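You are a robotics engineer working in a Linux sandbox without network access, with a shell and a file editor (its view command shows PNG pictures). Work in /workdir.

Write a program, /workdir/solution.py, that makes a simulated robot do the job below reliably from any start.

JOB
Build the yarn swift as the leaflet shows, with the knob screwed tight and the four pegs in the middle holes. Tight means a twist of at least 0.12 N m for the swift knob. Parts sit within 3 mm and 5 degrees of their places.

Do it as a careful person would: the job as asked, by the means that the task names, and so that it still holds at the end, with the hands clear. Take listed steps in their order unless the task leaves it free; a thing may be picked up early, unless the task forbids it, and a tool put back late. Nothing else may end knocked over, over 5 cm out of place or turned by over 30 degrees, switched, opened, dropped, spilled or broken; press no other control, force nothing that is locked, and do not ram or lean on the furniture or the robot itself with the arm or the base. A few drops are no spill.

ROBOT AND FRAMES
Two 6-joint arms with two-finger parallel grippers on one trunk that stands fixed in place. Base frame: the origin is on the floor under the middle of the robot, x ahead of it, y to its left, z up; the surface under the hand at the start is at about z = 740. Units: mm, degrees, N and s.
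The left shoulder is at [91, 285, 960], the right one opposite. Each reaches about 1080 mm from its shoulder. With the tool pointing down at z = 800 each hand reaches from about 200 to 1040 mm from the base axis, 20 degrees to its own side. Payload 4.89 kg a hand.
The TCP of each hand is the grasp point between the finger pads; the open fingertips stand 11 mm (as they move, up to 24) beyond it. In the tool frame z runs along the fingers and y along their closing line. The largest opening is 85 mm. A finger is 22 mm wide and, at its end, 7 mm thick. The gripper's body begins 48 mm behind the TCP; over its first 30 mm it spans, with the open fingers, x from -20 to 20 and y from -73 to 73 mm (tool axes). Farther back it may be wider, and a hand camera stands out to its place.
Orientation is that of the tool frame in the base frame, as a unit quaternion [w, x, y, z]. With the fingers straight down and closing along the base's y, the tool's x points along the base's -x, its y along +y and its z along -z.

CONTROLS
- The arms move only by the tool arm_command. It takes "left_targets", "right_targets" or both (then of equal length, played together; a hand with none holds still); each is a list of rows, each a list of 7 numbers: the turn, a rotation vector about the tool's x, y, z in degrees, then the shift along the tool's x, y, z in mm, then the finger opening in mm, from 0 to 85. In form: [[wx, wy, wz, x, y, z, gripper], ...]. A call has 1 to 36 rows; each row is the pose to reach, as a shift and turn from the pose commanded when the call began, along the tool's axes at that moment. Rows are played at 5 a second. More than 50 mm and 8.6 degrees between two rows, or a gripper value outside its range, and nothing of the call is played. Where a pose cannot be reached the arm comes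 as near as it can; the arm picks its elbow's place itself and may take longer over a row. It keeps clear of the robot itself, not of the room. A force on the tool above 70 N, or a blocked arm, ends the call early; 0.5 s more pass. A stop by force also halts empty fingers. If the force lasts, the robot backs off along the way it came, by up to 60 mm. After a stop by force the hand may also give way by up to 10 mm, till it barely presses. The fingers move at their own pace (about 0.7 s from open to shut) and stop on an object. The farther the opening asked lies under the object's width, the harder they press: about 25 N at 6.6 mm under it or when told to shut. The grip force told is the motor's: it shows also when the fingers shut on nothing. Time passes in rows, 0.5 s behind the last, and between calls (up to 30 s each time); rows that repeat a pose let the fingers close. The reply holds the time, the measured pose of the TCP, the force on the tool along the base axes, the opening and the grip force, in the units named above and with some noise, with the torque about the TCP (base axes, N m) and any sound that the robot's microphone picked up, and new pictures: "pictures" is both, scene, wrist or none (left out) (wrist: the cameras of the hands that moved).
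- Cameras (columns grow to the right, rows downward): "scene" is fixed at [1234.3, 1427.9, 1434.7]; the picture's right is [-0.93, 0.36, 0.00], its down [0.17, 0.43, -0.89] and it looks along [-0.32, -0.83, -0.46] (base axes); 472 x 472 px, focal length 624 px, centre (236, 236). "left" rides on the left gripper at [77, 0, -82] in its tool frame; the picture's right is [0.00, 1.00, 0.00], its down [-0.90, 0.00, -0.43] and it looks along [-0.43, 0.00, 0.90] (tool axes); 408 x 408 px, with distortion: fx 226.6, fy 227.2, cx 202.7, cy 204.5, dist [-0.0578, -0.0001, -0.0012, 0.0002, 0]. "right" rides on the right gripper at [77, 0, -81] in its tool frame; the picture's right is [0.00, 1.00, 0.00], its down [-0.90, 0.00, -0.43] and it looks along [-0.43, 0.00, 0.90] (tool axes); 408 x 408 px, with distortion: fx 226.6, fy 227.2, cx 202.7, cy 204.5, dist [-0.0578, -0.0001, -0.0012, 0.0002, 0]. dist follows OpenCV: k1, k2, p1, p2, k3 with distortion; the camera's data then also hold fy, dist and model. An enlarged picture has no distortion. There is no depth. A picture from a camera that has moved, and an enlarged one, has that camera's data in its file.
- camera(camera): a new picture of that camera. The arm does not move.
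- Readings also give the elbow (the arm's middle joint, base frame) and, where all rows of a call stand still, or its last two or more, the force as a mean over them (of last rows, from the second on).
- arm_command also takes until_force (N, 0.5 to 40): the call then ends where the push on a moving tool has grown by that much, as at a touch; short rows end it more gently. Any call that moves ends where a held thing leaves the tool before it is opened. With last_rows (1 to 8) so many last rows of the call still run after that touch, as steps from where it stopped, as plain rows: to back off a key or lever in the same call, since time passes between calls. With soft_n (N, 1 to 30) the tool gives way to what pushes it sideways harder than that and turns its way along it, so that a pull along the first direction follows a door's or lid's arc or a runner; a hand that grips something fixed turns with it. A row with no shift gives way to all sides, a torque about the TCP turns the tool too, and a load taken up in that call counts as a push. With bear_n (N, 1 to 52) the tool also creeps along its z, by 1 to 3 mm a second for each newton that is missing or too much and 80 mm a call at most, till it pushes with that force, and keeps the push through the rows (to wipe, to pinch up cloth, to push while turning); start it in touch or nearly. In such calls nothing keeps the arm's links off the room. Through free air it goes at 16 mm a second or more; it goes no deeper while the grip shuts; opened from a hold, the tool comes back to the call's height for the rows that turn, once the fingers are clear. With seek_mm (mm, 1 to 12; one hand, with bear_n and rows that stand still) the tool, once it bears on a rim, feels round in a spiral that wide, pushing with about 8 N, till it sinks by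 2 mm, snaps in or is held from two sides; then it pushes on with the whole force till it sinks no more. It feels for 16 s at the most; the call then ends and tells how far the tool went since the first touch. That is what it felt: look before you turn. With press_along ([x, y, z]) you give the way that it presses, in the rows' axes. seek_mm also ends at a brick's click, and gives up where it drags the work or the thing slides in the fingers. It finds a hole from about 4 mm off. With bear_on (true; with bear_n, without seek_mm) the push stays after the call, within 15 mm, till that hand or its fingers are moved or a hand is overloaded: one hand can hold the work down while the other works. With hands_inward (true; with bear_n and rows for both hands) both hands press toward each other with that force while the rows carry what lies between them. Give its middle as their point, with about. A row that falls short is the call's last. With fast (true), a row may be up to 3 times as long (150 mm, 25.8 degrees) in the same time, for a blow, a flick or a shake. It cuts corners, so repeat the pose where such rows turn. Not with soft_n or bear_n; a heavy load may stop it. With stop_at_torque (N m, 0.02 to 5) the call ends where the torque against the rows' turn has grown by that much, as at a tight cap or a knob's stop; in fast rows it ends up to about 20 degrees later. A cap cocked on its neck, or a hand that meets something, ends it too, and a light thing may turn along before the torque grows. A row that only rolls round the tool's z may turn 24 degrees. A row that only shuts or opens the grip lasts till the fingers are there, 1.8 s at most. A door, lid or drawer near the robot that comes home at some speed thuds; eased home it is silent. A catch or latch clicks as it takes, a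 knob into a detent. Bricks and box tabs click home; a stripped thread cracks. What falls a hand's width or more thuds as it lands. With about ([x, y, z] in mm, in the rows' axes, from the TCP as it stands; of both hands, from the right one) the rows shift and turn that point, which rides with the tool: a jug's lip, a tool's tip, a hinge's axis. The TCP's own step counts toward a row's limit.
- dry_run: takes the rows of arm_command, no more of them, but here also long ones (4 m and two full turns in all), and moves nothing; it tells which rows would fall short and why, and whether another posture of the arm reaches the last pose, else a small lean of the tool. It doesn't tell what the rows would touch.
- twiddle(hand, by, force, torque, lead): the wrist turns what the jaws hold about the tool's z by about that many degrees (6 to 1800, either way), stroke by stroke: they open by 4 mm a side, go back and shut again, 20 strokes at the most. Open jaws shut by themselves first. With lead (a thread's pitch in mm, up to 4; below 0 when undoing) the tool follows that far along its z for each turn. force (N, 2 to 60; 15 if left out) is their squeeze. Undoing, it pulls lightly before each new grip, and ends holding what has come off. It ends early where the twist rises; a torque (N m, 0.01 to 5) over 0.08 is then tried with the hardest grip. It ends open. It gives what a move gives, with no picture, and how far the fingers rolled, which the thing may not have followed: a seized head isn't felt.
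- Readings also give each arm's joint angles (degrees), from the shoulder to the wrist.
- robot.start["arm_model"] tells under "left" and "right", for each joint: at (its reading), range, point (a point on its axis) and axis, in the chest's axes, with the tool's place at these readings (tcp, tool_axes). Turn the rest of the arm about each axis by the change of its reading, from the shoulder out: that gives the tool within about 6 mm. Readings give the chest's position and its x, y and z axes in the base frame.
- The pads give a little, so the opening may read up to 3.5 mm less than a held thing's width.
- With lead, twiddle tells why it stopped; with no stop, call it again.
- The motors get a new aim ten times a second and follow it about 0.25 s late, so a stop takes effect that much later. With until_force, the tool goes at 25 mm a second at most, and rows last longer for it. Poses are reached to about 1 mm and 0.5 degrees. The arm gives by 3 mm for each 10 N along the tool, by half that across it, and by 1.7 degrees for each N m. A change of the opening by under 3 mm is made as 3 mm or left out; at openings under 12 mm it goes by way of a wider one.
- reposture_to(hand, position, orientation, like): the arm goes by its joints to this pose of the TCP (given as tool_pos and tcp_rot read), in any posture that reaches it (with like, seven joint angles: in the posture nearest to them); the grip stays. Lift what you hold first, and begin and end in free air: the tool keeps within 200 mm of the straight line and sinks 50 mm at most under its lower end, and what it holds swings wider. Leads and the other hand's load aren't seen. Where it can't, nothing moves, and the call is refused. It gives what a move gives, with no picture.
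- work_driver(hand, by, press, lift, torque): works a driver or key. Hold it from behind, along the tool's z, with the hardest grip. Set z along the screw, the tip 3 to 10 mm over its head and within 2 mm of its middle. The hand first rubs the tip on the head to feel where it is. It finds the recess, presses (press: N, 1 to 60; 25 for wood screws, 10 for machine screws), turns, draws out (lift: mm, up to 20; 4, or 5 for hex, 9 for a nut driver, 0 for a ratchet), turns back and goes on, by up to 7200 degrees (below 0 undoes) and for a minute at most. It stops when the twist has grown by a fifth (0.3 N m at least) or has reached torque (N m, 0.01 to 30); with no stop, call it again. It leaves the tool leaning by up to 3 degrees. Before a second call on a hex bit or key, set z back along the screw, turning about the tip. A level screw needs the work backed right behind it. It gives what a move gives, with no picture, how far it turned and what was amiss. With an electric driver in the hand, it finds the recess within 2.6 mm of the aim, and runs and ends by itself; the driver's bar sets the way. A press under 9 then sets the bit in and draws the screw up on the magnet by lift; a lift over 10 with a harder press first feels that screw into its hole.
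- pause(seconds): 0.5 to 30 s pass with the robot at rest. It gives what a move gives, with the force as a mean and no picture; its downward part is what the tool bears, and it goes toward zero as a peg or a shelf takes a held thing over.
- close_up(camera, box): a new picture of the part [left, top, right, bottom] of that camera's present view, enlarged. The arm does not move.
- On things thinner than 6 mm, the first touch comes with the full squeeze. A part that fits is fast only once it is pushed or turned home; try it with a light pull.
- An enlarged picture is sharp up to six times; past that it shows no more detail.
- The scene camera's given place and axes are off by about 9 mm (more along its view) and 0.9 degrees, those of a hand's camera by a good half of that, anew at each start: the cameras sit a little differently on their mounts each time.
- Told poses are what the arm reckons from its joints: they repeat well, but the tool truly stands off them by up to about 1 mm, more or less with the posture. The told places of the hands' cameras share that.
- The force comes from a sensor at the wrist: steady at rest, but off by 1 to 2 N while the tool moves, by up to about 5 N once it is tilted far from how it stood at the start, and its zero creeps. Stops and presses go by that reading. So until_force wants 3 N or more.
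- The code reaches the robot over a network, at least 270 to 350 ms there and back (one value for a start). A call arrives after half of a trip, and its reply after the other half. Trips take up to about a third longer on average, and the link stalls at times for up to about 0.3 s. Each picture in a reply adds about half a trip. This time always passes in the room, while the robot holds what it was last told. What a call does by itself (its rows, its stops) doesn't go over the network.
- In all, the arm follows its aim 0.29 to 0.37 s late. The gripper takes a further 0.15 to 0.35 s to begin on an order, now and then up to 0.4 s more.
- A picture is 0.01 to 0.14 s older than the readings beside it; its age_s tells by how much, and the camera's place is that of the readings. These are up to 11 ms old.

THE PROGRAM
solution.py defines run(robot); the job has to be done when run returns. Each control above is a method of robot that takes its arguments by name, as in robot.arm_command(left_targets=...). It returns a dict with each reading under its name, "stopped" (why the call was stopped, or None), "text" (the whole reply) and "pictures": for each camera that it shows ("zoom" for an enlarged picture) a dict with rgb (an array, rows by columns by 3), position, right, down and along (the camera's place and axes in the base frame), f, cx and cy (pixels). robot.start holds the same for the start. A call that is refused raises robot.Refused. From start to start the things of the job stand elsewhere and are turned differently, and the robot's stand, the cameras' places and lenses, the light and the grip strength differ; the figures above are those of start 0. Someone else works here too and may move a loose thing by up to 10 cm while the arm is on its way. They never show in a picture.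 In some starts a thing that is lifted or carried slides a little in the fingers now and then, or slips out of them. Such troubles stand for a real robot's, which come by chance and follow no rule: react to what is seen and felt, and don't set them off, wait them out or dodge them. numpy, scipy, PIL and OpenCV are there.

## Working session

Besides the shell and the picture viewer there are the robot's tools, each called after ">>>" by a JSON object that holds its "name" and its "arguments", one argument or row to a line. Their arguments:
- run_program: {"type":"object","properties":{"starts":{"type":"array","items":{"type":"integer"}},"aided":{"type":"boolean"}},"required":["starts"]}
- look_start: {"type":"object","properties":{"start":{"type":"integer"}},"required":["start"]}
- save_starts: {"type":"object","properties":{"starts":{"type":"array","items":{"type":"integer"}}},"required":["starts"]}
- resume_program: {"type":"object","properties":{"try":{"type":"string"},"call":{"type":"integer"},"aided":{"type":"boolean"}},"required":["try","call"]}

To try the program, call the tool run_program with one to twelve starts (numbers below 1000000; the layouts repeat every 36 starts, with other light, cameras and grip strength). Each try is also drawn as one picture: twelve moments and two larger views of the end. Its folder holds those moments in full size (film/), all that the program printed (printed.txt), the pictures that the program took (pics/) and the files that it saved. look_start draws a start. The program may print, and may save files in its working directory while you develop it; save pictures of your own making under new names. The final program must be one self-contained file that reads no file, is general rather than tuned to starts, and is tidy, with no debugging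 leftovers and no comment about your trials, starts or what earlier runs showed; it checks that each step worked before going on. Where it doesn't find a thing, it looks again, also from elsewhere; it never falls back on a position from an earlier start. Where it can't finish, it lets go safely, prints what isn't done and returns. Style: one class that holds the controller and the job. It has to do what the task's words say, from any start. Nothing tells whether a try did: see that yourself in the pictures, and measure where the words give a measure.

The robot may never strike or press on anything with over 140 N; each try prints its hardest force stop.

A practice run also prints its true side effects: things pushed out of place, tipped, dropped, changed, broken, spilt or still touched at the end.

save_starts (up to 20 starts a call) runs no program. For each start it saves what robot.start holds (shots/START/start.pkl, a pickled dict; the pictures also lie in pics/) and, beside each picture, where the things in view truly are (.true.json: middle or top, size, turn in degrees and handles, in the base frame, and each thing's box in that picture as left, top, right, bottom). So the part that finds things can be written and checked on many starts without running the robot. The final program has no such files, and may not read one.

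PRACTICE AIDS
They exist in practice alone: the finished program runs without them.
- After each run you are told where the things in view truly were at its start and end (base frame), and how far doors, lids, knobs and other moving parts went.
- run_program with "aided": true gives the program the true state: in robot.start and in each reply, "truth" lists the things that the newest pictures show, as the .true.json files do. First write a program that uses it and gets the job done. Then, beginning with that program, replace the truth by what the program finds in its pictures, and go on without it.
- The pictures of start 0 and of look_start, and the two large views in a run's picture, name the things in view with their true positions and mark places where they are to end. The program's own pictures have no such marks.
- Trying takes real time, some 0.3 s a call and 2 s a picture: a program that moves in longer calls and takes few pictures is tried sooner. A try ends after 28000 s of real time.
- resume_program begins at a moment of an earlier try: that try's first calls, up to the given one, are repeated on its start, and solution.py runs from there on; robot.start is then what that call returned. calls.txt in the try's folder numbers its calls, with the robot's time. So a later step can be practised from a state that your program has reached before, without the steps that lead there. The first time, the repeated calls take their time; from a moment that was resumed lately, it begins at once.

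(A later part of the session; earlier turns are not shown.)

```bash
cd /workdir && cat src/a_head.py src/c_move.py
```

```text
"""Builds the yarn swift, working with the left hand and its camera. Units: mm, degrees, N."""
import itertools
from functools import partial
from types import SimpleNamespace as Record

import cv2
import numpy as np
from scipy import ndimage
from scipy.optimize import least_squares
from scipy.spatial.transform import Rotation

UP = np.array([0.0, 0.0, 1.0])


class SwiftBuilder:
    """Sight, motion and the steps of the leaflet.

    A thing is a record of its kind, place p and axes R. Its origin is the middle of its
    underside (of a peg: the middle of the ball). An attitude of the hand is (yaw, roll, lean);
    with a positive lean the fingers point toward the camera's side.
    """

    ARMS = ('lower arm', 'upper arm')
    HOLES = (-170, -135, -100, 100, 135, 170)
    BALL = [(9.5 * np.cos(a), 9.5 * np.sin(a)) for a in np.linspace(-1.5, 1.5, 17)]
    # Outlines: convex solids as lists of (radius, height), rims as (x, radius, height).
    SOLIDS = {
        'base': [[(74.6, 1.8), (76.15, 20.4), (74.6, 24.7)]],
        'spindle': [[(4, 71.6), (4, 77.4), (2.95, 80)]],
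        'peg': [BALL, [(6.5, -7), (7.9, -105.5)], [(4.5, -105.5), (4.5, -119), (3, -121.5)]],
        'fallen bush': [[(19.9, 0.2), (19.9, 13.8)]],
        'fallen collar': [[(12.85, 0.3), (12.85, 8.7)]],
        'seated peg': [BALL, [(6.5, -7), (7.9, -105.5)]],
        'fallen knob': [[(15.6, 9.5), (15.6, 21.5)], [(9.9, 0), (9.9, 9.5)]],
    }
    RIMS = {
        'bush': [(0, 19.9, 13.8), (0, 4.25, 13.2)],
        'collar': [(0, 12.85, 8.6), (0, 4.25, 8)],
        'knob': [(0, 15, 20.5)],
        'fallen bush': [(0, 19.9, 13.8), (0, 4.25, 13.2)],
        'fallen collar': [(0, 12.85, 8.6), (0, 4.25, 8)],
        'fallen knob': [(0, 15, 21.5), (0, 9.85, 0), (0, 4.2, 0)],
        'arm': [(x, 5.2, 18) for x in HOLES],
        'lower arm': [(x, 5.2, 18) for x in HOLES] + [(0, 4.3, 9)],
        'upper arm': [(x, 5.2, 18) for x in HOLES] + [(0, 4.3, 18)],
    }
    # Length, width and height of each part, and where its underside belongs over the table.
    SIZE = {'base': (152, 152, 32), 'bush': (40, 40, 14), 'collar': (26, 26, 9),
            'knob': (32, 32, 22), 'lower arm': (380, 32, 18), 'upper arm': (380, 32, 18),
            'arm': (380, 32, 18), 'arm on edge': (380, 18, 32), 'peg': (19, 19, 0), 'spindle': (8, 8, 80)}
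    SEAT = {'bush': 32, 'lower arm': 46, 'upper arm': 46, 'collar': 64, 'knob': 73}
    SPINDLE = 80
    SHOULDER, TIP = 105.5, 121.5    # of a peg, under the middle of its ball
    YIELD = 5                       # how far the hand runs on, and the swift gives, till a peg's touch is felt
    EYE = (77, 0, -82)              # the camera's place in the tool frame
    SUPPORTS = (20, 0, 9, 32)       # peg board, table, arm board, base
    PITCH, TIGHT = 1.25, 0.2        # the knob's thread, and the twist to give it
    AWKWARD = 25                    # the cost from which on the base had better stand elsewhere
    TRIES = 8

    def __init__(self, robot):
        self.robot = robot
        self.reading = robot.start
        self.shoulder = np.array(robot.start['chest position']) + robot.start['arm_model']['left']['point'][0]
        self.opening = 85.0
        self.mount = np.zeros(6)    # shift and turn of the camera against its told place
        self.table = 740.0
        self.base = None
        self.held = None            # the load, in the tool frame
        self.taken_at = None        # the pose of the hand where it took the load
        self.loose = {}             # parts that wait, where they were last seen
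        self.pegs = []              # pegs that stand in their board
        self.built = {}             # parts on the spindle
        self.seated = {}            # pegs in the arms, by (arm, side)
        self.leaflet = np.zeros((0, 3))
        self.bumps = []             # where the fingertips met something unforeseen

    # ------------------------------------------------------------------ moving

    def pose(self):
        w, x, y, z = self.reading['left_tcp_rot']
        return np.array(self.reading['left_tool_pos'], float), Rotation.from_quat([x, y, z, w]).as_matrix()

    def gap(self):
        return self.reading['left_finger_gap']

    def attitude(self):
        yaw, roll, lean = Rotation.from_matrix(self.pose()[1] * [-1, 1, -1]).as_euler('ZXY', degrees=True)
        joints = self.reading['left_joint angles']
        wound = joints[6] - joints[0]
        return np.array([wound + (yaw - wound + 180) % 360 - 180, roll, lean])

    def pan(self, point):
        """The way the arm points when its wrist is over this point."""
        way = (point - self.shoulder)[:2]
        return self.bearing(way) + np.degrees(np.arcsin(134 / max(np.linalg.norm(way), 140)))

    def wrist(self, p, attitude):
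        """The middle of the first wrist joint for a pose of the hand, and the way the arm points."""
        along = self.axes(attitude)[:, 2]
        pan = self.pan(p - 242 * along)
        link = np.cross(along, self.heading(pan + 90))
        return p - 242 * along - 100 * link / np.linalg.norm(link), pan

    def reach(self, p, attitude):
        """How much farther the arm could stretch from this pose."""
        wrist, pan = self.wrist(p, attitude)
        return 811 - np.hypot((wrist - self.shoulder) @ self.heading(pan), wrist[2] - self.shoulder[2])

    def posture(self, p, attitude, spare=0):
        """The attitude with its yaw wound into the wrist's range; None if the pose is out of reach."""
        pan = self.wrist(p, attitude)[1]
        twist = (attitude[0] - pan + 180) % 360 - 180
        if abs(twist) > 163 or self.reach(p, attitude) < spare:
            return None
        return np.array([pan + twist, attitude[1], attitude[2]])

    def command(self, rows, **options):
        """Plays rows of (turn, shift). True if the touch asked for ended them."""
        targets = [[*map(float, row), self.opening] for row in rows]
        self.reading = self.robot.arm_command(left_targets=targets, **options)
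        stopped = self.reading['stopped']
        touched = bool(stopped) and 'as was asked' in stopped
        if self.held and stopped and not touched:
            self.reading = self.robot.pause(seconds=1.5)
        if self.held and not self.grips(self.held.kind):
            lost, self.held = self.in_hand(), None
            self.reading = self.robot.pause(seconds=1.5)
            self.loose[lost.kind] = self.thing(lost.kind, np.r_[lost.p[:2], self.table],
                                               self.turned(self.bearing(lost.R[:, 0])))
            raise RuntimeError(f'the {lost.kind} has left the fingers')
        if stopped and not touched and 'seek_mm' not in options:
            raise RuntimeError(f'the arm was stopped: {stopped}')
        return touched

    def grips(self, kind):
        width = self.SIZE[kind][1]
        least = (0.8 if width > 20 else 0.55) * width
        return self.reading['left_grasp_force'] > 5 and least < self.gap() < width + 4

    def move(self, p=None, attitude=None, pace=40, rest=2, **options):
        """A straight move; pace is the longest row. True if the touch asked for ended it."""
        (p0, R0), a0 = self.pose(), self.attitude()
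        shift = np.zeros(3) if p is None else p - p0
        turn = np.zeros(3) if attitude is None else attitude - a0
        count = int(max(np.linalg.norm(shift) / pace, abs(turn).sum() / 8)) + 1
        parts = (np.arange(count) + 0.5) / count if count > 2 else np.arange(1, count) / count
        way = [(p0 + k * shift, self.axes(a0 + k * turn)) for k in [*parts, 1]]
        while way:
            piece, way = way[:21], way[21:]
            rows = [[*Rotation.from_matrix(R0.T @ R).as_rotvec(degrees=True), *R0.T @ (q - p0)] for q, R in piece]
            if self.command(rows + rows[-1:] * (0 if way else rest), **options):
                return True
            p0, R0 = piece[-1]
            if np.linalg.norm(self.pose()[0] - p0) > 15:
                raise RuntimeError('the hand does not get where it should')
        return False

    def lift(self, height, **options):
        return self.move(self.pose()[0] + height * UP, **options)

    def settle(self, p, attitude):
        """Goes to a pose in free air and takes out what the arm misses it by."""
        self.move(p, attitude, pace=25)
        if np.linalg.norm(self.pose()[0] - p) > 0.4:
            self.move(p, attitude)
        if np.linalg.norm(self.pose()[0] - p) > 3:
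            raise RuntimeError('the hand does not get where it should')

    def set_fingers(self, opening):
        if opening == 0 or abs(opening - self.gap()) > 2:
            self.opening = float(opening)
            self.command(np.zeros((3, 6)))

    def move_right(self, p, attitude, opening):
        """A straight move of the right hand, which else only waits. True if it got there."""
        w, x, y, z = self.reading['right_tcp_rot']
        back = Rotation.from_quat([x, y, z, w]).inv()
        turn = (back * Rotation.from_matrix(self.axes(attitude))).as_rotvec(degrees=True)
        shift = back.apply(p - self.reading['right_tool_pos'])
        count = int(max(np.linalg.norm(shift) / 25, np.linalg.norm(turn) / 7)) + 1
        rows = [[*map(float, np.r_[turn, shift] * min(k / count, 1)), opening] for k in range(1, count + 5)]
        self.reading = self.robot.arm_command(right_targets=rows)
        return np.linalg.norm(p - self.reading['right_tool_pos']) < 5

    def park_right_hand(self):
        self.move_right(self.shoulder * [1, -1, 1] + [320, 0, 120], (0, 0, 0), 85)

    def cloud(self, thing):
        """Points on a thing's surface."""
        length, width, height = self.SIZE[thing.kind]
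        if thing.kind == 'peg':
            points = np.vstack([self.ring(9, z, count=6) for z in np.arange(8, -self.SHOULDER, -10)])
        elif 'arm' in thing.kind:
            points = self.corners([np.linspace(-190, 190, 48), (-width / 2, 0, width / 2), (0, height)])
        else:
            points = np.vstack([self.ring(k * length / 2, height, count=length // 3) for k in (0.5, 1)])
        if thing.kind == 'base':
            points = np.vstack([points, self.ring(76, 12), np.outer(np.arange(40, self.SPINDLE + 1, 8), UP)])
        return thing.p + points @ thing.R.T

    def obstacles(self, *besides):
        """Points on all that is known to stand about."""
        things = (self.base, *self.built.values(), *self.loose.values(), *self.pegs, *self.seated.values())
        clouds = [self.cloud(thing) for thing in things if thing and all(thing is not other for other in besides)]
        return np.vstack([self.leaflet, *self.bumps, *clouds])

    @staticmethod
    def box_distance(points, box):
        low, high = np.array(box, float).T
        return np.linalg.norm(np.maximum(np.maximum(low - points, points - high), 0), axis=1).min(initial=1e3)

    def clearance(self, p, attitude, gap, points, load=None):
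        """How near the hand and wrist, and the load if one is given, come to the points and the table."""
        R = self.axes(attitude)
        half, tip = gap / 2, self.fingertip(gap)
        knuckles = min(half + 53, 73)
        body = [((-20, 20), (-knuckles, knuckles), (-105, -45)), ((-39, 39), (0, 39), (-300, -90)),
                ((-54, 0), (0, 17), (-120, -84)), ((0, 98), (0, 16), (-125, -79))]
        fingers = [((-11, 11), (half, half + 8), (tip - 39, tip)), ((-11, 11), (half, half + 14), (tip - 39, tip - 6)),
                   ((-16, 16), (half, half + 26), (tip - 55, tip - 33))]
        local = (points[np.linalg.norm(points - p, axis=1) < 330] - p) @ R
        folded = np.column_stack([local[:, 0], abs(local[:, 1]), local[:, 2]])
        room = min(self.box_distance(folded, box) for box in body + fingers)
        room = min(room, p[2] - self.table - 5 + min((self.corners(box) @ R[2]).min() for box in body))
        wrist, pan = self.wrist(p, attitude)
        if wrist[2] < self.table + 260:
            axle = ((0, 0), (0, 140), (0, 0))
            room = min(room, self.box_distance((points - wrist) @ self.turned(pan), axle) - 62)
        if load:
            lowest = p[2] + ((load.p + self.corners(self.box(load.kind)) @ load.R.T) @ R[2]).min()
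            room = min(room, self.box_distance((local - load.p) @ load.R, self.box(load.kind)),
                       max(lowest - self.table - 15, 8))
        return room

    def nearer(self, p, pull):
        """The point drawn toward the shoulder, if it lies far out, where the arm cannot rise high."""
        inward = (self.shoulder - p) * [1, 1, 0]
        far = np.linalg.norm(inward)
        return p + inward / far * np.clip(far - 600, 0, pull)

    def route(self, p, attitude):
        """Poses on the shortest way up, across and down that stays in reach and clear of everything.

        A load rather goes higher than nearer to the robot, where the table ends.
        """
        p0, a0, points = self.pose()[0], self.attitude(), self.obstacles()
        heights, best = range(0, 241, 30), (-np.inf, None)
        ways = itertools.product(heights, heights, (0, 50, 100, 200))
        for rise, fall, pull in sorted(ways, key=lambda way: np.dot(way, (1, 1, 4 if self.held else 1))):
            start, end = p0 + rise * UP, p + fall * UP
            stops = [(start, a0), (self.nearer(start, pull), a0), (self.nearer(end, pull), attitude), (end, attitude)]
            room = 15
            for q, a in self.poses_along(stops):
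                room = min(room, self.clearance(q, a, self.gap(), points, self.held))
                room -= 100 * (self.reach(q, a) < min(self.reach(p0, a0), 0) - 3)
                if room <= best[0]:
                    break
            else:
                best = room, stops
                if room >= 15:
                    break
        return best[1] + [(p, attitude)]

    @staticmethod
    def poses_along(stops):
        for (p0, a0), (p1, a1) in zip(stops, stops[1:]):
            count = int(max(np.linalg.norm(p1 - p0) / 15, abs(a1 - a0).sum() / 5)) + 1
            for k in np.linspace(0, 1, count):
                yield p0 + k * (p1 - p0), a0 + k * (a1 - a0)

    def travel(self, p, attitude):
        last = self.pose()[0], self.attitude()
        for q, a in self.route(p, attitude):
            if np.linalg.norm(q - last[0]) > 1 or abs(a - last[1]).max() > 0.5:
                self.move(q, a, pace=35 if self.held else 45, rest=2 * np.array_equal(q, p))
            last = q, a

    def awkwardness(self, p, attitude, gap, points, headroom):
        """What speaks against a pose: little reach to spare, little room. Infinite if it cannot be done."""
        if self.posture(p, attitude) is None or self.reach(p + headroom * UP, attitude) < 0:
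            return np.inf
        room = self.clearance(p, attitude, gap, points)
        if room <= 0:
            return np.inf
        return max(12 - self.reach(p, attitude), 0) / 6 + 1.5 * max(14 - room, 0) + 50 * (room < 3)

    def best_pose(self, offers, gap, points, headroom):
        """Of offers (cost, place, attitude, ...) the cheapest that is in reach and has room, or None."""
        best, least, yaw = None, np.inf, self.attitude()[0]
        for cost, p, attitude, *rest in offers:
            attitude = self.posture(p, attitude) if cost < least else None
            if attitude is not None:
                cost += abs(attitude[0] - yaw) / 90 + self.awkwardness(p, attitude, gap, points, headroom)
                if cost < least:
                    best, least = (p, attitude, *rest), cost
        return best

    def carrying(self, p, yaw):
        """The pose of the hand, turned to yaw, in which the load stands upright at p."""
        up = self.held.R[:, 2]
        attitude = np.array([yaw, np.degrees(np.arcsin(up[1])), np.degrees(np.arctan2(up[0], -up[2]))])
        return p - self.axes(attitude) @ self.held.p, attitude

    def take(self, thing, p, attitude, short=4):
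        """From just over a thing: goes down round it, or so much short of that, shuts, and notes how it lies."""
        self.settle(np.r_[p[:2], self.pose()[0][2]], attitude)
        if self.move(p, attitude, pace=5, until_force=5):
            if self.pose()[0][2] > p[2] + short:
                tips = self.corners([(-6, 6), (-self.gap() / 2 - 4, self.gap() / 2 + 4), [self.fingertip(self.gap())]])
                self.bumps.append(self.pose()[0] + tips @ self.pose()[1].T)
                raise RuntimeError(f'the fingers met something beside the {thing.kind}')
            self.lift(1)
        self.set_fingers(0)
        if not self.grips(thing.kind):
            self.set_fingers(self.SIZE[thing.kind][1] + 16)
            raise RuntimeError(f'the fingers missed the {thing.kind}')
        self.note_in_hand(thing)
        # The pads centre the thing and square it to themselves.
        middle = self.held.p + self.held.R[:, 2] * self.SIZE[thing.kind][2] / 2
        up = self.held.R[:, 2] * [1, 0, 1]
        up /= np.linalg.norm(up)
        self.held.R = np.column_stack([np.cross([0, -1, 0], up), [0, -1, 0], up])
        self.held.p = middle * [1, 0, 1] - up * self.SIZE[thing.kind][2] / 2
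        self.taken_at = self.pose()[0], self.attitude()
        self.loose.pop(thing.kind, None)

    def release(self, back=45):
        """Opens a little and draws the fingers off the thing, which is returned as it was left."""
        thing, self.held = self.in_hand(), None
        self.set_fingers(self.SIZE[thing.kind][1] + 14)
        p, R = self.pose()
        self.move(p + back * np.cross(R[:, 1], np.cross(UP, R[:, 1])), pace=20)
        return thing

    def put_down(self, p, attitude):
        """Sets the load down where the hand, in this pose, has it on its support."""
        attitude = self.posture(p, attitude, -10)
        if attitude is None:
            raise RuntimeError(f'the place for the {self.held.kind} is out of reach')
        self.travel(p + 30 * UP, attitude)
        self.settle(p + 22 * UP, attitude)
        self.lift(-50, pace=3, until_force=4)
        thing = self.release()
        self.loose[thing.kind] = thing

    def put_back(self):
        if self.held:
            self.put_down(*self.taken_at)

    def draw_out(self):
        """Lifts the load, after sliding it out from under whatever is over it."""
        p, attitude, points = self.pose()[0] + 2 * UP, self.attitude(), self.obstacles()

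        def room(way):
            stops = [(p + way / 8, attitude), (p + way, attitude), (p + way + 70 * UP, attitude)]
            return min(min(self.clearance(q, a, self.gap(), points, self.held), self.reach(q, a) + 8, 6)
                       for q, a in self.poses_along(stops))

        ways = [np.zeros(3)] + [far * self.heading(way) for far in (25, 50, 90, 140) for way in range(0, 360, 30)]
        way = max(ways, key=lambda way: room(way) - np.linalg.norm(way) / 100)
        if way.any():
            self.lift(2, rest=0)
            self.move(p + way, pace=6, until_force=8)
        self.lift(40, pace=6, until_force=10)
```

```bash
cd /workdir && sed -n 1,540p src/d_job.py
```

```text
    # ------------------------------------------------------------------ looking about

    def look_down(self, point, height=400, side=1):
        """A picture from straight over a point, or from as near to that as the arm gets."""
        point = np.r_[point[:2], self.table + height]
        inward = self.heading(self.bearing(self.shoulder - point))
        for pull in range(0, 900, 15):
            for twist in (135, 150):
                attitude = np.array([self.pan(point) + side * twist, 0, 25])
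                eye = point + pull * inward + 0.2 * height * self.heading(attitude[0])
                p = eye - self.axes(attitude) @ self.EYE
                attitude = self.posture(p, attitude, 5)
                if attitude is not None:
                    self.travel(p, attitude)
                    if not self.held:
                        self.set_fingers(85)
                    return self.look()
        raise RuntimeError('the arm cannot get over the table')

    def sweep(self):
        """Places from which the camera covers the table in front of the left arm."""
        rows = ((470, -25), (690, -8), (900, 8), (830, -28), (620, -48), (600, 22), (900, 28))
        return [self.shoulder + far * self.heading(way) for far, way in rows]

    def overviews(self, last=None, height=380):
        """Pictures over the place where a thing was last seen, then round it, then of the whole table."""
        if last is not None:
            yield self.look_down(last.p, height)
            yield self.look_down(last.p, 410, -1)
            for way in (0, 120, 240):
                yield self.look_down(last.p + 140 * self.heading(self.pan(last.p) + way + 60))
        for point in self.sweep():
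            yield self.look_down(point)

    def take_stock(self, pic):
        """Notes the small parts that a picture shows. Returns the pegs in their board among them."""
        for kind in ('bush', 'collar', 'knob'):
            if kind not in self.built:
                for disc in self.spot_discs(pic, kind)[:1]:
                    if disc.match > 0.75:
                        self.loose[kind] = self.on_support(pic, disc, 15)
        others = [(self.base, 90)] * bool(self.base) + [(peg, 45) for peg in self.seated.values()]
        found = [peg for peg in self.spot_pegs(pic) if all(self.apart(peg, other) > far for other, far in others)]
        missed = [peg for peg in self.pegs if all(self.apart(peg, other) > 25 for other in found)]
        self.pegs = found + (missed if len(found) < 4 - len(self.seated) else [])
        return found

    def on_support(self, pic, thing, within):
        """The thing moved along its line of sight onto the nearest thing that it can lie on."""
        height = self.SIZE[thing.kind][2] * UP
        z = min((self.table + s for s in self.SUPPORTS), key=lambda z: abs(z - thing.p[2]))
        if abs(z - thing.p[2]) > within or self.tilt(thing) > 1:
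            return thing
        return self.thing(thing.kind, self.at_height(pic, thing.p + height, z + height[2]) - height, thing.R)

    def find_base(self):
        for pic in self.overviews(self.base):
            base = self.spot_base(pic)
            if base:
                self.note_swift(base.p)
                return pic
        raise RuntimeError('the base is nowhere to be seen')

    def find_swift(self):
        """Finds the base again, with the arms that are on it."""
        if 'lower arm' in self.built:
            for pic in self.overviews(self.base):
                arms = self.arms_on_seat(pic)
                if arms:
                    self.note_arm(min(arms, key=lambda arm: self.apart(arm, self.base)))
                    return
        self.find_base()

    def arms_on_seat(self, pic):
        seat = self.table + self.SEAT['lower arm']
        arms = self.spot_arms(self.past(pic, self.seated.values()), seat)
        return [arm for arm in arms if abs(arm.p[2] - seat) < 4.5 and self.tilt(arm) < 3]

    def note_swift(self, p, turn=0):
        """Notes that the spindle stands at p, and that all on it has turned."""
        for thing in (self.base, *self.built.values()):
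            thing.p, thing.R = np.r_[p[:2], thing.p[2]], self.turned(turn) @ thing.R
        for hole, peg in self.seated.items():
            peg.p = self.hole(*hole) + self.SHOULDER * UP

    def note_arm(self, arm):
        """Takes a new sighting of one of the arms on the spindle."""
        period = 90 if 'upper arm' in self.built else 180
        turn = self.bearing(self.built['lower arm'].R.T @ arm.R[:, 0])
        self.note_swift(arm.p, (turn + period / 2) % period - period / 2)

    def hole(self, kind, side):
        """The mouth of an arm's middle hole."""
        arm = self.built[kind]
        return arm.p + arm.R @ [135 * side, 0, 18]

    def note_leaflet(self, pic):
        """Marks the leaflet, which leans back from its foot, as something to keep clear of."""
        ground = self.ground(pic)
        paper = ground.pale & (np.linalg.norm(ground.grid - self.base.p, axis=2) > 100)
        paper = ndimage.binary_fill_holes(ndimage.binary_closing(paper, iterations=3))
        paper = ndimage.binary_opening(paper, iterations=5)
        for thing in self.pegs + list(self.loose.values()):
            labels = ndimage.label(paper)[0]
            near = np.linalg.norm((ground.grid - thing.p)[..., :2], axis=2) < 30
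            paper &= ~np.isin(labels, labels[near])
        rise = np.minimum(1.5 * 3 * ndimage.distance_transform_edt(~ground.bare), 260)
        self.leaflet = (ground.grid + rise[..., None] * UP)[::4, ::4][paper[::4, ::4]]

    # ------------------------------------------------------------------ step 1: bearings

    def get_bearings(self):
        """Clears the right hand away, finds the parts, and sights the camera in on the base."""
        self.park_right_hand()
        self.mount = np.zeros(6)
        survey = []
        for point in self.sweep():
            survey.append(self.look_down(point))
            self.base = self.spot_base(survey[-1]) or self.base
            self.take_stock(survey[-1])
            if self.base and len(survey) >= 3:
                break
        if not self.base:
            raise RuntimeError('the base is nowhere to be seen')
        self.sight_in()
        for pic in survey:
            self.take_stock(pic)
            for arm in self.spot_arms(pic, self.table + 9):
                self.loose.setdefault('lower arm', self.thing('lower arm', arm.p, arm.R))
        self.note_leaflet(self.look_down(self.base.p))

    def sight_in(self):
        """Works out how the camera sits on its mount from five views of base and spindle."""
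        views, points = [], self.obstacles()
        pan = self.pan(self.base.p)
        for back, height, yaw, lean in ((0, 130, 150, 30), (25, 200, 80, 0), (0, 120, 0, 0),
                                        (45, 160, -70, 0), (60, 190, 20, -20)):
            offers = [(more + abs(turn), self.base.p + (height + more) * UP - (back + more) * self.heading(pan),
                       (pan + yaw + turn, 0, lean)) for more in (0, 20, 40, 60) for turn in (0, -20, 20)]
            choice = self.best_pose(offers, 85, points, 0)
            if choice:
                self.travel(*choice)
                pic = self.look()
                views += [(pic, 'base'), (self.enlarge(pic, self.base.p + 76 * UP, 24), 'spindle')]
        guesses = []
        for depth in (-12, -6, 0, 6, 12):
            self.mount = np.array([0, 0, depth, 0, 0, 0.0])
            guesses.append(self.fit(views[::2], self.base, (20, 20, 3, 0, 0, 0), 35, calibrate=True))
        rough = max(guesses, key=lambda guess: guess.match)
        self.mount = rough.mount
        base = self.fit(views, rough, (5, 5, 3, 0, 0, 0), 2.5, calibrate=True)
        if rough.match < 0.6 or base.pieces < 8 or abs(base.p[2] - self.table) > 12:
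            raise RuntimeError('the views of the base do not agree')
        self.mount, self.table, self.base = base.mount, base.p[2], self.thing('base', base.p)

    def beside_the_cross(self):
        """Points on the things that will still stand about once the arms are on the spindle."""
        return self.obstacles(self.base, *self.built.values(), *map(self.loose.get, ('bush', *self.ARMS)))

    def site_cost(self, centre):
        """How awkward it would be to build the swift with its spindle here."""
        points = self.beside_the_cross()
        turning = max(self.awkwardness(centre + 110 * UP, (self.pan(centre) + twist, 0, 0), 60, points, 90)
                      for twist in range(-150, 151, 50))
        return turning if np.isinf(turning) else turning + min(self.cross_costs(centre, range(0, 360, 10)))

    def make_room(self):
        """Slides the base by its spindle to a better place nearby, if it stands in an awkward one."""
        here = self.site_cost(self.base.p)
        if here < self.AWKWARD:
            return
        ground = self.ground(self.look_down(self.base.p))
        own = np.linalg.norm(ground.grid - self.base.p, axis=2) < 100
        room = self.depth_in(ground, ~ground.covered | own)
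        shifts = [far * self.heading(way) for far in (20, 40, 65, 90, 120) for way in range(0, 360, 30)]
        sites = [(self.site_cost(self.base.p + shift) + np.linalg.norm(shift) / 6, shift)
                 for shift in shifts if min(room(self.base.p + np.outer([0.5, 1], shift))) > 84]
        cost, shift = min(sites, key=lambda site: site[0], default=(np.inf, None))
        if cost >= here:
            return
        self.put_back()
        self.find_base()
        top, offers = self.base.p + 70 * UP, []
        for yaw, lean in itertools.product(range(0, 360, 15), (0, 20, 40)):
            offers.append((lean / 5, top - 12 * self.axes((yaw, 0, lean))[:, 2], (yaw, 0, lean)))
        choice = self.best_pose(offers, 34, self.obstacles(self.base, *self.built.values()), 45)
        if not choice:
            raise RuntimeError('the base is out of reach')
        p, attitude = choice
        self.set_fingers(34)
        self.travel(p + 45 * UP, attitude)
        if not self.check_spindle(self.look()):
            raise RuntimeError('the spindle cannot be made out')
        self.take(self.thing('spindle', self.base.p), p + self.base.p + 70 * UP - top, attitude)
        try:
            self.move(self.pose()[0] + shift + 1.5 * UP, pace=4, until_force=15)
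        finally:
            self.held = None
            self.set_fingers(34)
            self.lift(45, pace=20)
            self.loose.pop('spindle', None)
        self.base.p = self.base.p + shift
        self.note_leaflet(self.find_base())

    # ------------------------------------------------------------------ fetching parts

    def fetch_disc(self, kind):
        """Finds the bush, collar or knob, stands it up if it has fallen over, and takes it from above."""
        for _ in range(5):
            disc, pic = self.find_disc(kind)
            if self.tilt(disc) > 1:
                self.right_disc(disc)
            else:
                self.take_disc(disc, pic)
            if self.held:
                return
        raise RuntimeError(f'the {kind} cannot be picked up')

    def take_disc(self, disc, first):
        kind, offers = disc.kind, []
        _, width, height = self.SIZE[kind]
        for yaw, lean in itertools.product(range(0, 360, 10), (0, 15, 30)):
            along = self.axes((yaw, 0, lean))[:, 2]
            sink = 1.5 + max(height - 16, 0) + 11 * np.sin(np.radians(lean))
            p = disc.p + sink * UP - self.fingertip(width) * along + 0.35 * height * along * [1, 1, 0]
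            offers.append((2 * lean, p, (yaw, 0, lean)))
        choice = self.best_pose(offers, width + 16, self.obstacles(disc), 45)
        if not choice:
            self.nudge(disc)
            return
        p, attitude = choice
        aslant = kind == 'knob' and attitude[2] > 0    # the knob can be turned only if it is held square
        spots = self.open_mat(disc) if aslant else None
        self.set_fingers(width + 16)
        self.travel(p + 45 * UP, attitude)
        close = self.enlarge(self.look(), disc.p + height * UP, width / 2 + 12)
        near = self.fit([(close, kind)], disc, (5, 5, 3, 0, 0, 0), 10)
        if near.match < 0.7:
            raise RuntimeError(f'the {kind} is no longer where it was')
        both = self.fit([(first, kind), (close, kind)], near, (5, 5, 5, 0, 0, 0), 2)
        near = self.on_support(close, both if both.match > 0.6 else near, 3)
        near = self.fit([(close, kind)], near, (2, 2, 0, 0, 0, 0), 2)
        self.take(near, p + near.p - disc.p, attitude)
        self.lift(35, pace=15, rest=0)
        if aslant:
            self.set_aside(spots)

    def find_disc(self, kind):
        """The bush, collar or knob, and the close-up that showed it."""
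        _, width, height = self.SIZE[kind]
        for pic in self.overviews(self.loose.get(kind), 330):
            self.take_stock(pic)
            for disc in self.disc_guesses(pic, kind):
                close = self.enlarge(pic, disc.p + height * UP, width)
                flat = self.fit([(close, kind)], disc, (5, 5, 10, 0, 0, 0), 4)
                if kind == 'knob' or flat.match < 0.78:
                    fallen = self.fit_fallen_disc(close, disc)
                    if self.tilt(fallen) > 8 and fallen.match > max(0.65, flat.match * (self.tilt(fallen) < 135)):
                        fallen = self.measure_fallen(fallen, close)
                        if fallen:
                            return fallen, close
                        break
                if flat.match >= 0.78 and -12 < flat.p[2] - self.table < 85:
                    self.loose[kind] = self.on_support(close, flat, 6)
                    return self.loose[kind], close
        raise RuntimeError(f'the {kind} is nowhere to be seen')

    def loose_arms(self, pic):
        """The arms that lie about more or less flat, each named for the side that its notch is on."""
        seat, arms = self.thing('arm', self.base.p + self.SEAT['lower arm'] * UP), []
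        for arm in self.spot_arms(pic, self.table + 9) + self.spot_arms(pic, seat.p[2]):
            if 'lower arm' not in self.built or self.apart(arm, seat) > 8 or arm.p[2] > seat.p[2] + 4.5:
                if all(self.apart(arm, other) > 15 for other in arms):
                    arm.kind = self.notch_side(pic, arm)
                    arms.append(self.on_support(pic, arm, 4.5))
        return arms

    def find_arm_on_edge(self, first, flat):
        """An arm that a picture shows on its edge, measured from another side too; or None."""
        flat = flat + [self.built[kind] for kind in self.ARMS if kind in self.built]
        for arm in self.spot_arms_on_edge(first):
            if all(self.apart(arm, other) > 25 for other in flat):
                away = np.copysign(60, (arm.p - first['position']) @ arm.R[:, 1])
                pic = self.look_down(arm.p + away * arm.R[:, 1], 330)
                arm = self.fit([(first, arm.kind), (pic, arm.kind)], arm, (8, 8, 8, 0, 3, 3), 8)
                if arm.match > 0.6 and arm.p[2] > self.table - 12:
                    if all(self.apart(arm, other) > 25 for other in self.loose_arms(pic)):
                        return self.notch_to_the_left(pic, arm)
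        return None

    def find_arm(self, kind):
        """Notes the loose arms. Returns the one to deal with, what it is meant to be, and the last picture.

        That is an 'arm on edge' if there is one, and a mere 'arm' if it lies the wrong way up.
        """
        mate = self.ARMS[kind == 'lower arm']
        count, arms = 2 - (mate in self.built), []
        for odd in {'arm', 'arm on edge'} & set(self.loose):
            self.loose[mate if kind in self.loose and count == 2 else kind] = self.loose.pop(odd)
        last = self.loose.get(kind)
        for pic in self.overviews(last):
            seen = self.loose_arms(pic)
            arms = seen + [arm for arm in arms if all(self.apart(arm, other) > 15 for other in seen)]
            arms.sort(key=lambda arm: (arm.kind != kind, self.apart(arm, last or self.base)))
            if len(arms) >= count and arms[0].kind != kind:
                pic = self.look_down(arms[0].p, 330, -1)
                arms[0].kind = kind if self.notch_side(pic, arms[0]) == kind else 'arm'
            found = bool(arms) and arms[0].kind != mate
            if count == 2 and len(arms) > found:
                self.loose[mate] = self.thing(mate, arms[-1].p, arms[-1].R)
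            if found:
                self.loose.pop(kind, None)
                self.loose[arms[0].kind] = arms[0]
            on_edge = len(arms) < count and self.find_arm_on_edge(pic, arms)
            if on_edge:
                self.loose.pop(mate if found else kind, None)
                self.loose[on_edge.kind] = on_edge
                return on_edge, mate if found else kind, pic
            if found:
                return arms[0], kind, pic
        raise RuntimeError(f'the {kind} is nowhere to be seen')

    def arm_hold(self, arm, side, offset, roll, lean):
        """The pose of the hand on an arm, offset from its middle, the fingers pointing to that."""
        _, width, height = self.SIZE[arm.kind]
        R = self.axes((90 + 90 * side, roll, lean))
        tips = np.vstack([self.corners([(-11, 11), (-gap / 2 - 7, gap / 2 + 7), [self.fingertip(gap)]])
                          for gap in (width, width + 14)])
        rise = -(tips @ R[2]).min() - 8
        way = side * arm.R[:, 0]
        return (arm.p + arm.R @ ([-offset * side, 0, height - 9] + R[:, 2] * rise / R[2, 2]),
                np.array([self.bearing(way) + 180, roll, lean + np.degrees(np.arcsin(way[2]))]))

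    def in_reach(self, arm):
        return any(self.posture(*self.arm_hold(arm, side, 34, 0, 30), spare=22) is not None for side in (1, -1))

    def best_arm_hold(self, arm, offsets, rolls, leans, points=None):
        manners = itertools.product((1, -1), offsets, rolls, leans)
        offers = [(m[1] / 15 + 2 * abs(m[2]) + (m[3] - 30) / 3, *self.arm_hold(arm, *m), m) for m in manners]
        return self.best_pose(offers, self.SIZE[arm.kind][1] + 14, self.obstacles(arm) if points is None else points, 45)

    def take_arm(self, arm, hold):
        p, attitude, manner = hold
        lies_flat = arm.p[2] < self.table + 21 and self.tilt(arm) < 1
        self.set_fingers(self.SIZE[arm.kind][1] + 14)
        self.travel(p + 45 * UP, attitude)
        views = [(self.look(), arm.kind)]
        near = self.fit(views, arm, (5, 5, 4, 0, 0 if lies_flat else 3, 2), 10)
        if lies_flat and abs(near.p[2] - arm.p[2]) < 3:
            near.p[2] = arm.p[2]
        if near.match < 0.8:
            near = max(near, self.fit(views, arm, (5, 5, 4, 10, 3, 2), 10), key=lambda fit: fit.match)
        if near.match < 0.4 if arm.kind == 'arm on edge' else near.pieces < 3:
            raise RuntimeError(f'the {arm.kind} is no longer where it was')
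        # An arm that lies aslant rolls level between the pads.
        near = self.arm_along(arm.kind, self.middle(near), near.R[:, 0])
        p, exact = self.arm_hold(near, *manner)
        self.take(near, p, attitude + (exact - attitude + 180) % 360 - 180, short=10)

    def fetch_arm(self, kind):
        """Picks an arm up beside its notch, having laid it better first if the hand cannot get there."""
        for _ in range(5):
            arm, meant, pic = self.find_arm(kind)
            if arm.kind == 'arm on edge':
                self.lay_flat(arm, meant)
                continue
            hold = self.best_arm_hold(arm, [34], [0], (30, 35))
            if hold:
                self.take_arm(arm, hold)
                self.lift(40, pace=12, rest=0)
                if arm.kind == kind:
                    return
                self.turn_over()
                self.put_back()
                continue
            place = None if self.in_reach(arm) else self.nearer_place(arm, self.ground(pic))
            other = self.loose.get(self.ARMS[kind == 'lower arm'])
            if not place:
                self.shift_arm(arm, self.free_place(arm))
            elif other and self.arm_distance(place, other) < 25:
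                self.shift_arm(other, self.free_place(other, place))
            else:
                self.shift_arm(arm, place)
        raise RuntimeError(f'the {kind} cannot be brought into reach')

    def arm_distance(self, arm, other):
        edges = other.p + self.corners([np.linspace(-190, 190, 39), (-16, 16), [9]]) @ other.R.T
        return self.box_distance((edges - arm.p) @ arm.R, ((-190, 190), (-16, 16), (-99, 99)))

    def shifted(self, arm, across, along, turn=0):
        """The arm moved toward the robot, across its length and along it, and laid level."""
        R = self.turned(self.bearing(arm.R[:, 0]))
        toward = np.sign(R.T @ (self.shoulder - arm.p))
        return self.thing(arm.kind, arm.p + R @ ([along, across, 0] * toward), self.turned(turn) @ R)

    def nearer_place(self, arm, ground):
        """The nearest place on the same surface where the arm can be taken by its middle, or None."""
        on_board = arm.p[2] > self.table + 4
        surface = ground.grid[ground.covered if on_board else ground.bare]
        for across, along in sorted(itertools.product(range(0, 161, 10), range(0, 101, 10)), key=np.linalg.norm):
            place = self.shifted(arm, across, along)
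            if (across or along) and self.in_reach(place):
                under = abs((surface - place.p) @ place.R)
                if not across or ((under[:, 0] < 60) & (under[:, 1] < 20)).sum() > 0.85 * 120 * 40 / 9:
                    return place
        return None

    def free_place(self, arm, wanted=None):
        """Bare table where an arm can wait, in reach and out of the way of the place wanted."""
        ground = self.ground(self.look_down((arm.p + self.base.p) / 2, 420))
        free, bare = self.depth_in(ground, ~ground.covered), self.depth_in(ground, ground.bare)
        stations = np.linspace(-190, 190, 39)
        places = []
        for across, along, turn in itertools.product(range(-240, 241, 8), range(-180, 181, 20),
                                                     (0, -6, 6, -12, 12, -30, 30, -60, 60, 90)):
            place = self.shifted(arm, across, along, turn)
            place.p[2] = self.table
            line = place.p + np.outer(stations, place.R[:, 0])
            room = (free(line) - np.where(abs(stations) < 95, 34, 16)).min()
            if room > 2 and bare(line[11:-11]).min() > 12:
                from_base = np.linalg.norm(line - self.base.p, axis=1).min()
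                cost = 0.05 * (abs(along) + abs(across)) + 0.3 * abs(turn) - 5 * min(room, 14) - 0.3 * min(from_base, 200)
                places.append((cost, place))
        others = self.obstacles(arm)
        for _, place in sorted(places, key=lambda place: place[0]):
            if self.in_reach(place) and (not wanted or self.arm_distance(place, wanted) > 30):
                if self.best_arm_hold(place, [34], [0], (30, 35), others):
                    return place
        raise RuntimeError(f'there is no room to lay the {arm.kind} aside')

    def shift_arm(self, arm, place):
        """Carries an arm to a place; one that can only be held by its end is slid there."""
        hold = self.best_arm_hold(arm, (34, 55, 75), range(-8, 9, 2), (30, 35))
        if hold:
            self.take_arm(arm, hold)
            self.lift(30, pace=12, rest=0)
            side, *manner = hold[2]
            ends = [self.arm_hold(place, way, *manner) for way in (side, -side)]
            self.put_down(*min(ends, key=lambda end: max(self.awkwardness(*end, 46, self.obstacles(), 30), 20)))
            return
        hold = self.best_arm_hold(arm, (75, 110, 150, 170), range(-20, 21, 2), (30, 40))
        if not hold:
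            self.nudge(arm)
            return
        self.take_arm(arm, hold)
        self.move(self.pose()[0] + (place.p - arm.p) * [1, 1, 0] + UP, pace=5, until_force=12)
        self.loose[arm.kind] = self.thing(arm.kind, np.r_[self.release().p[:2], place.p[2]], arm.R)

    def holding_arm(self, middle, attitude):
        """The pose of the hand in which the held arm has its middle at this point."""
        return middle - self.axes(attitude) @ self.middle(self.held), np.array(attitude, float)

    def lay_flat(self, arm, kind):
        """Tips an arm that lies on its edge over on to bare table, so that its notch is as this kind has it."""
        hold = self.best_arm_hold(arm, (45, 65, 85), range(-12, 13, 4), (30, 35))
        if not hold:
            self.nudge(arm)
            return
        place = self.free_place(arm)
        self.take_arm(arm, hold)
        self.lift(30, pace=12, rest=0)
        side, _, _, lean = hold[2]
        roll = 42 * side * (1 if kind == 'upper arm' else -1)
        ends = [self.holding_arm(place.p + 18 * UP, (self.bearing(place.R[:, 0]) + yaw, roll, lean)) for yaw in (0, 180)]
        self.put_down(*min(ends, key=lambda end: self.awkwardness(*end, 18, self.obstacles(), 30)))

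    def turn_over(self):
        """Turns the held arm upside down: the right hand takes it, and the two hands change sides."""
        middle = self.shoulder * [1, 0, 0] + [500, 0, self.table + 250]
        load, lean, roll = self.held, self.carrying(UP, 0)[1][2], 35

        def left(roll, back=0):
            p, attitude = self.holding_arm(middle, (90, roll, lean))
            return p - back * self.axes(attitude)[:, 2], attitude

        def right(back=0):
            return middle - [0, 48, 0] - (14 + back) * self.axes((90, roll, -20))[:, 2], (90, roll, -20)

        way = [left(-55), left(-55, 110), left(35, 110), left(35, 30), left(35)]
        self.travel(*way[0])
        try:
            there = [self.move_right(*right(back), 50) for back in (120, 30, 0)][-1]
            if not (there and self.move_right(*right(), 0) and 13 < self.reading['right_finger_gap'] < 22):
                raise RuntimeError('the right hand does not get hold of the arm')
            self.held, roll = None, -55
            self.set_fingers(60)
            self.move(*way[1])
            self.move_right(*right(), 0)
            for pose in way[2:]:
                self.move(*pose)
            self.held = load
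            self.set_fingers(0)
        finally:
            self.move_right(*right(), 50)
            self.move_right(*right(120), 50)
            self.park_right_hand()

    # ------------------------------------------------------------------ steps 2 to 6: the spindle

    def check_load(self, pic):
        """Measures how the load lies in the fingers now, for it may have slid."""
        load = self.in_hand()
        _, width, height = self.SIZE[load.kind]
        if load.kind in self.ARMS:
            seen = self.fit([(pic, load.kind)], load, (5, 0.5, 3, 0, 3, 0.3), 10, held=True)
            sure = seen.pieces >= 2
        else:
            views = [(self.enlarge(pic, load.p + height * UP, width / 2 + 10), load.kind)]
            seen = self.fit(views, load, (1, 0.5, 1, 0, 0, 0), 8, held=True)
            if seen.match < 0.7:
                tilted = self.fit(views, seen, (4, 0.5, 4, 1, 8, 0), 8, held=True)
                seen = tilted if tilted.match > seen.match + 0.1 else seen
            sure = seen.match > 0.5
        if sure:
            self.note_in_hand(seen)

    def fit_built_arms(self, pic):
        return [self.fit([(pic, 'arm')], self.built[kind], (5, 5, 0.8, 0, 0, 3), 12)
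                for kind in self.ARMS if kind in self.built]

    def check_spindle(self, pic):
        """Measures the spindle's place from close by. False if the swift is not where it was."""
        if 'lower arm' in self.built:
            arm = max(self.fit_built_arms(pic), key=lambda arm: arm.pieces)
            if arm.pieces < 3:
                return False
            self.note_arm(arm)
        else:
            base = self.fit([(pic, 'base')], self.base, (5, 5, 0, 0, 0, 0), 12)
            if base.match < 0.5:
                return False
            self.note_swift(base.p)
        close = self.enlarge(pic, self.base.p + 76 * UP, 15)
        tip = self.fit([(close, 'spindle')], self.base, (1, 1, 0, 0, 0, 0), 2)
        if tip.match > 0.7:
            self.note_swift(tip.p)
        return True

    def line_up(self, yaws):
```

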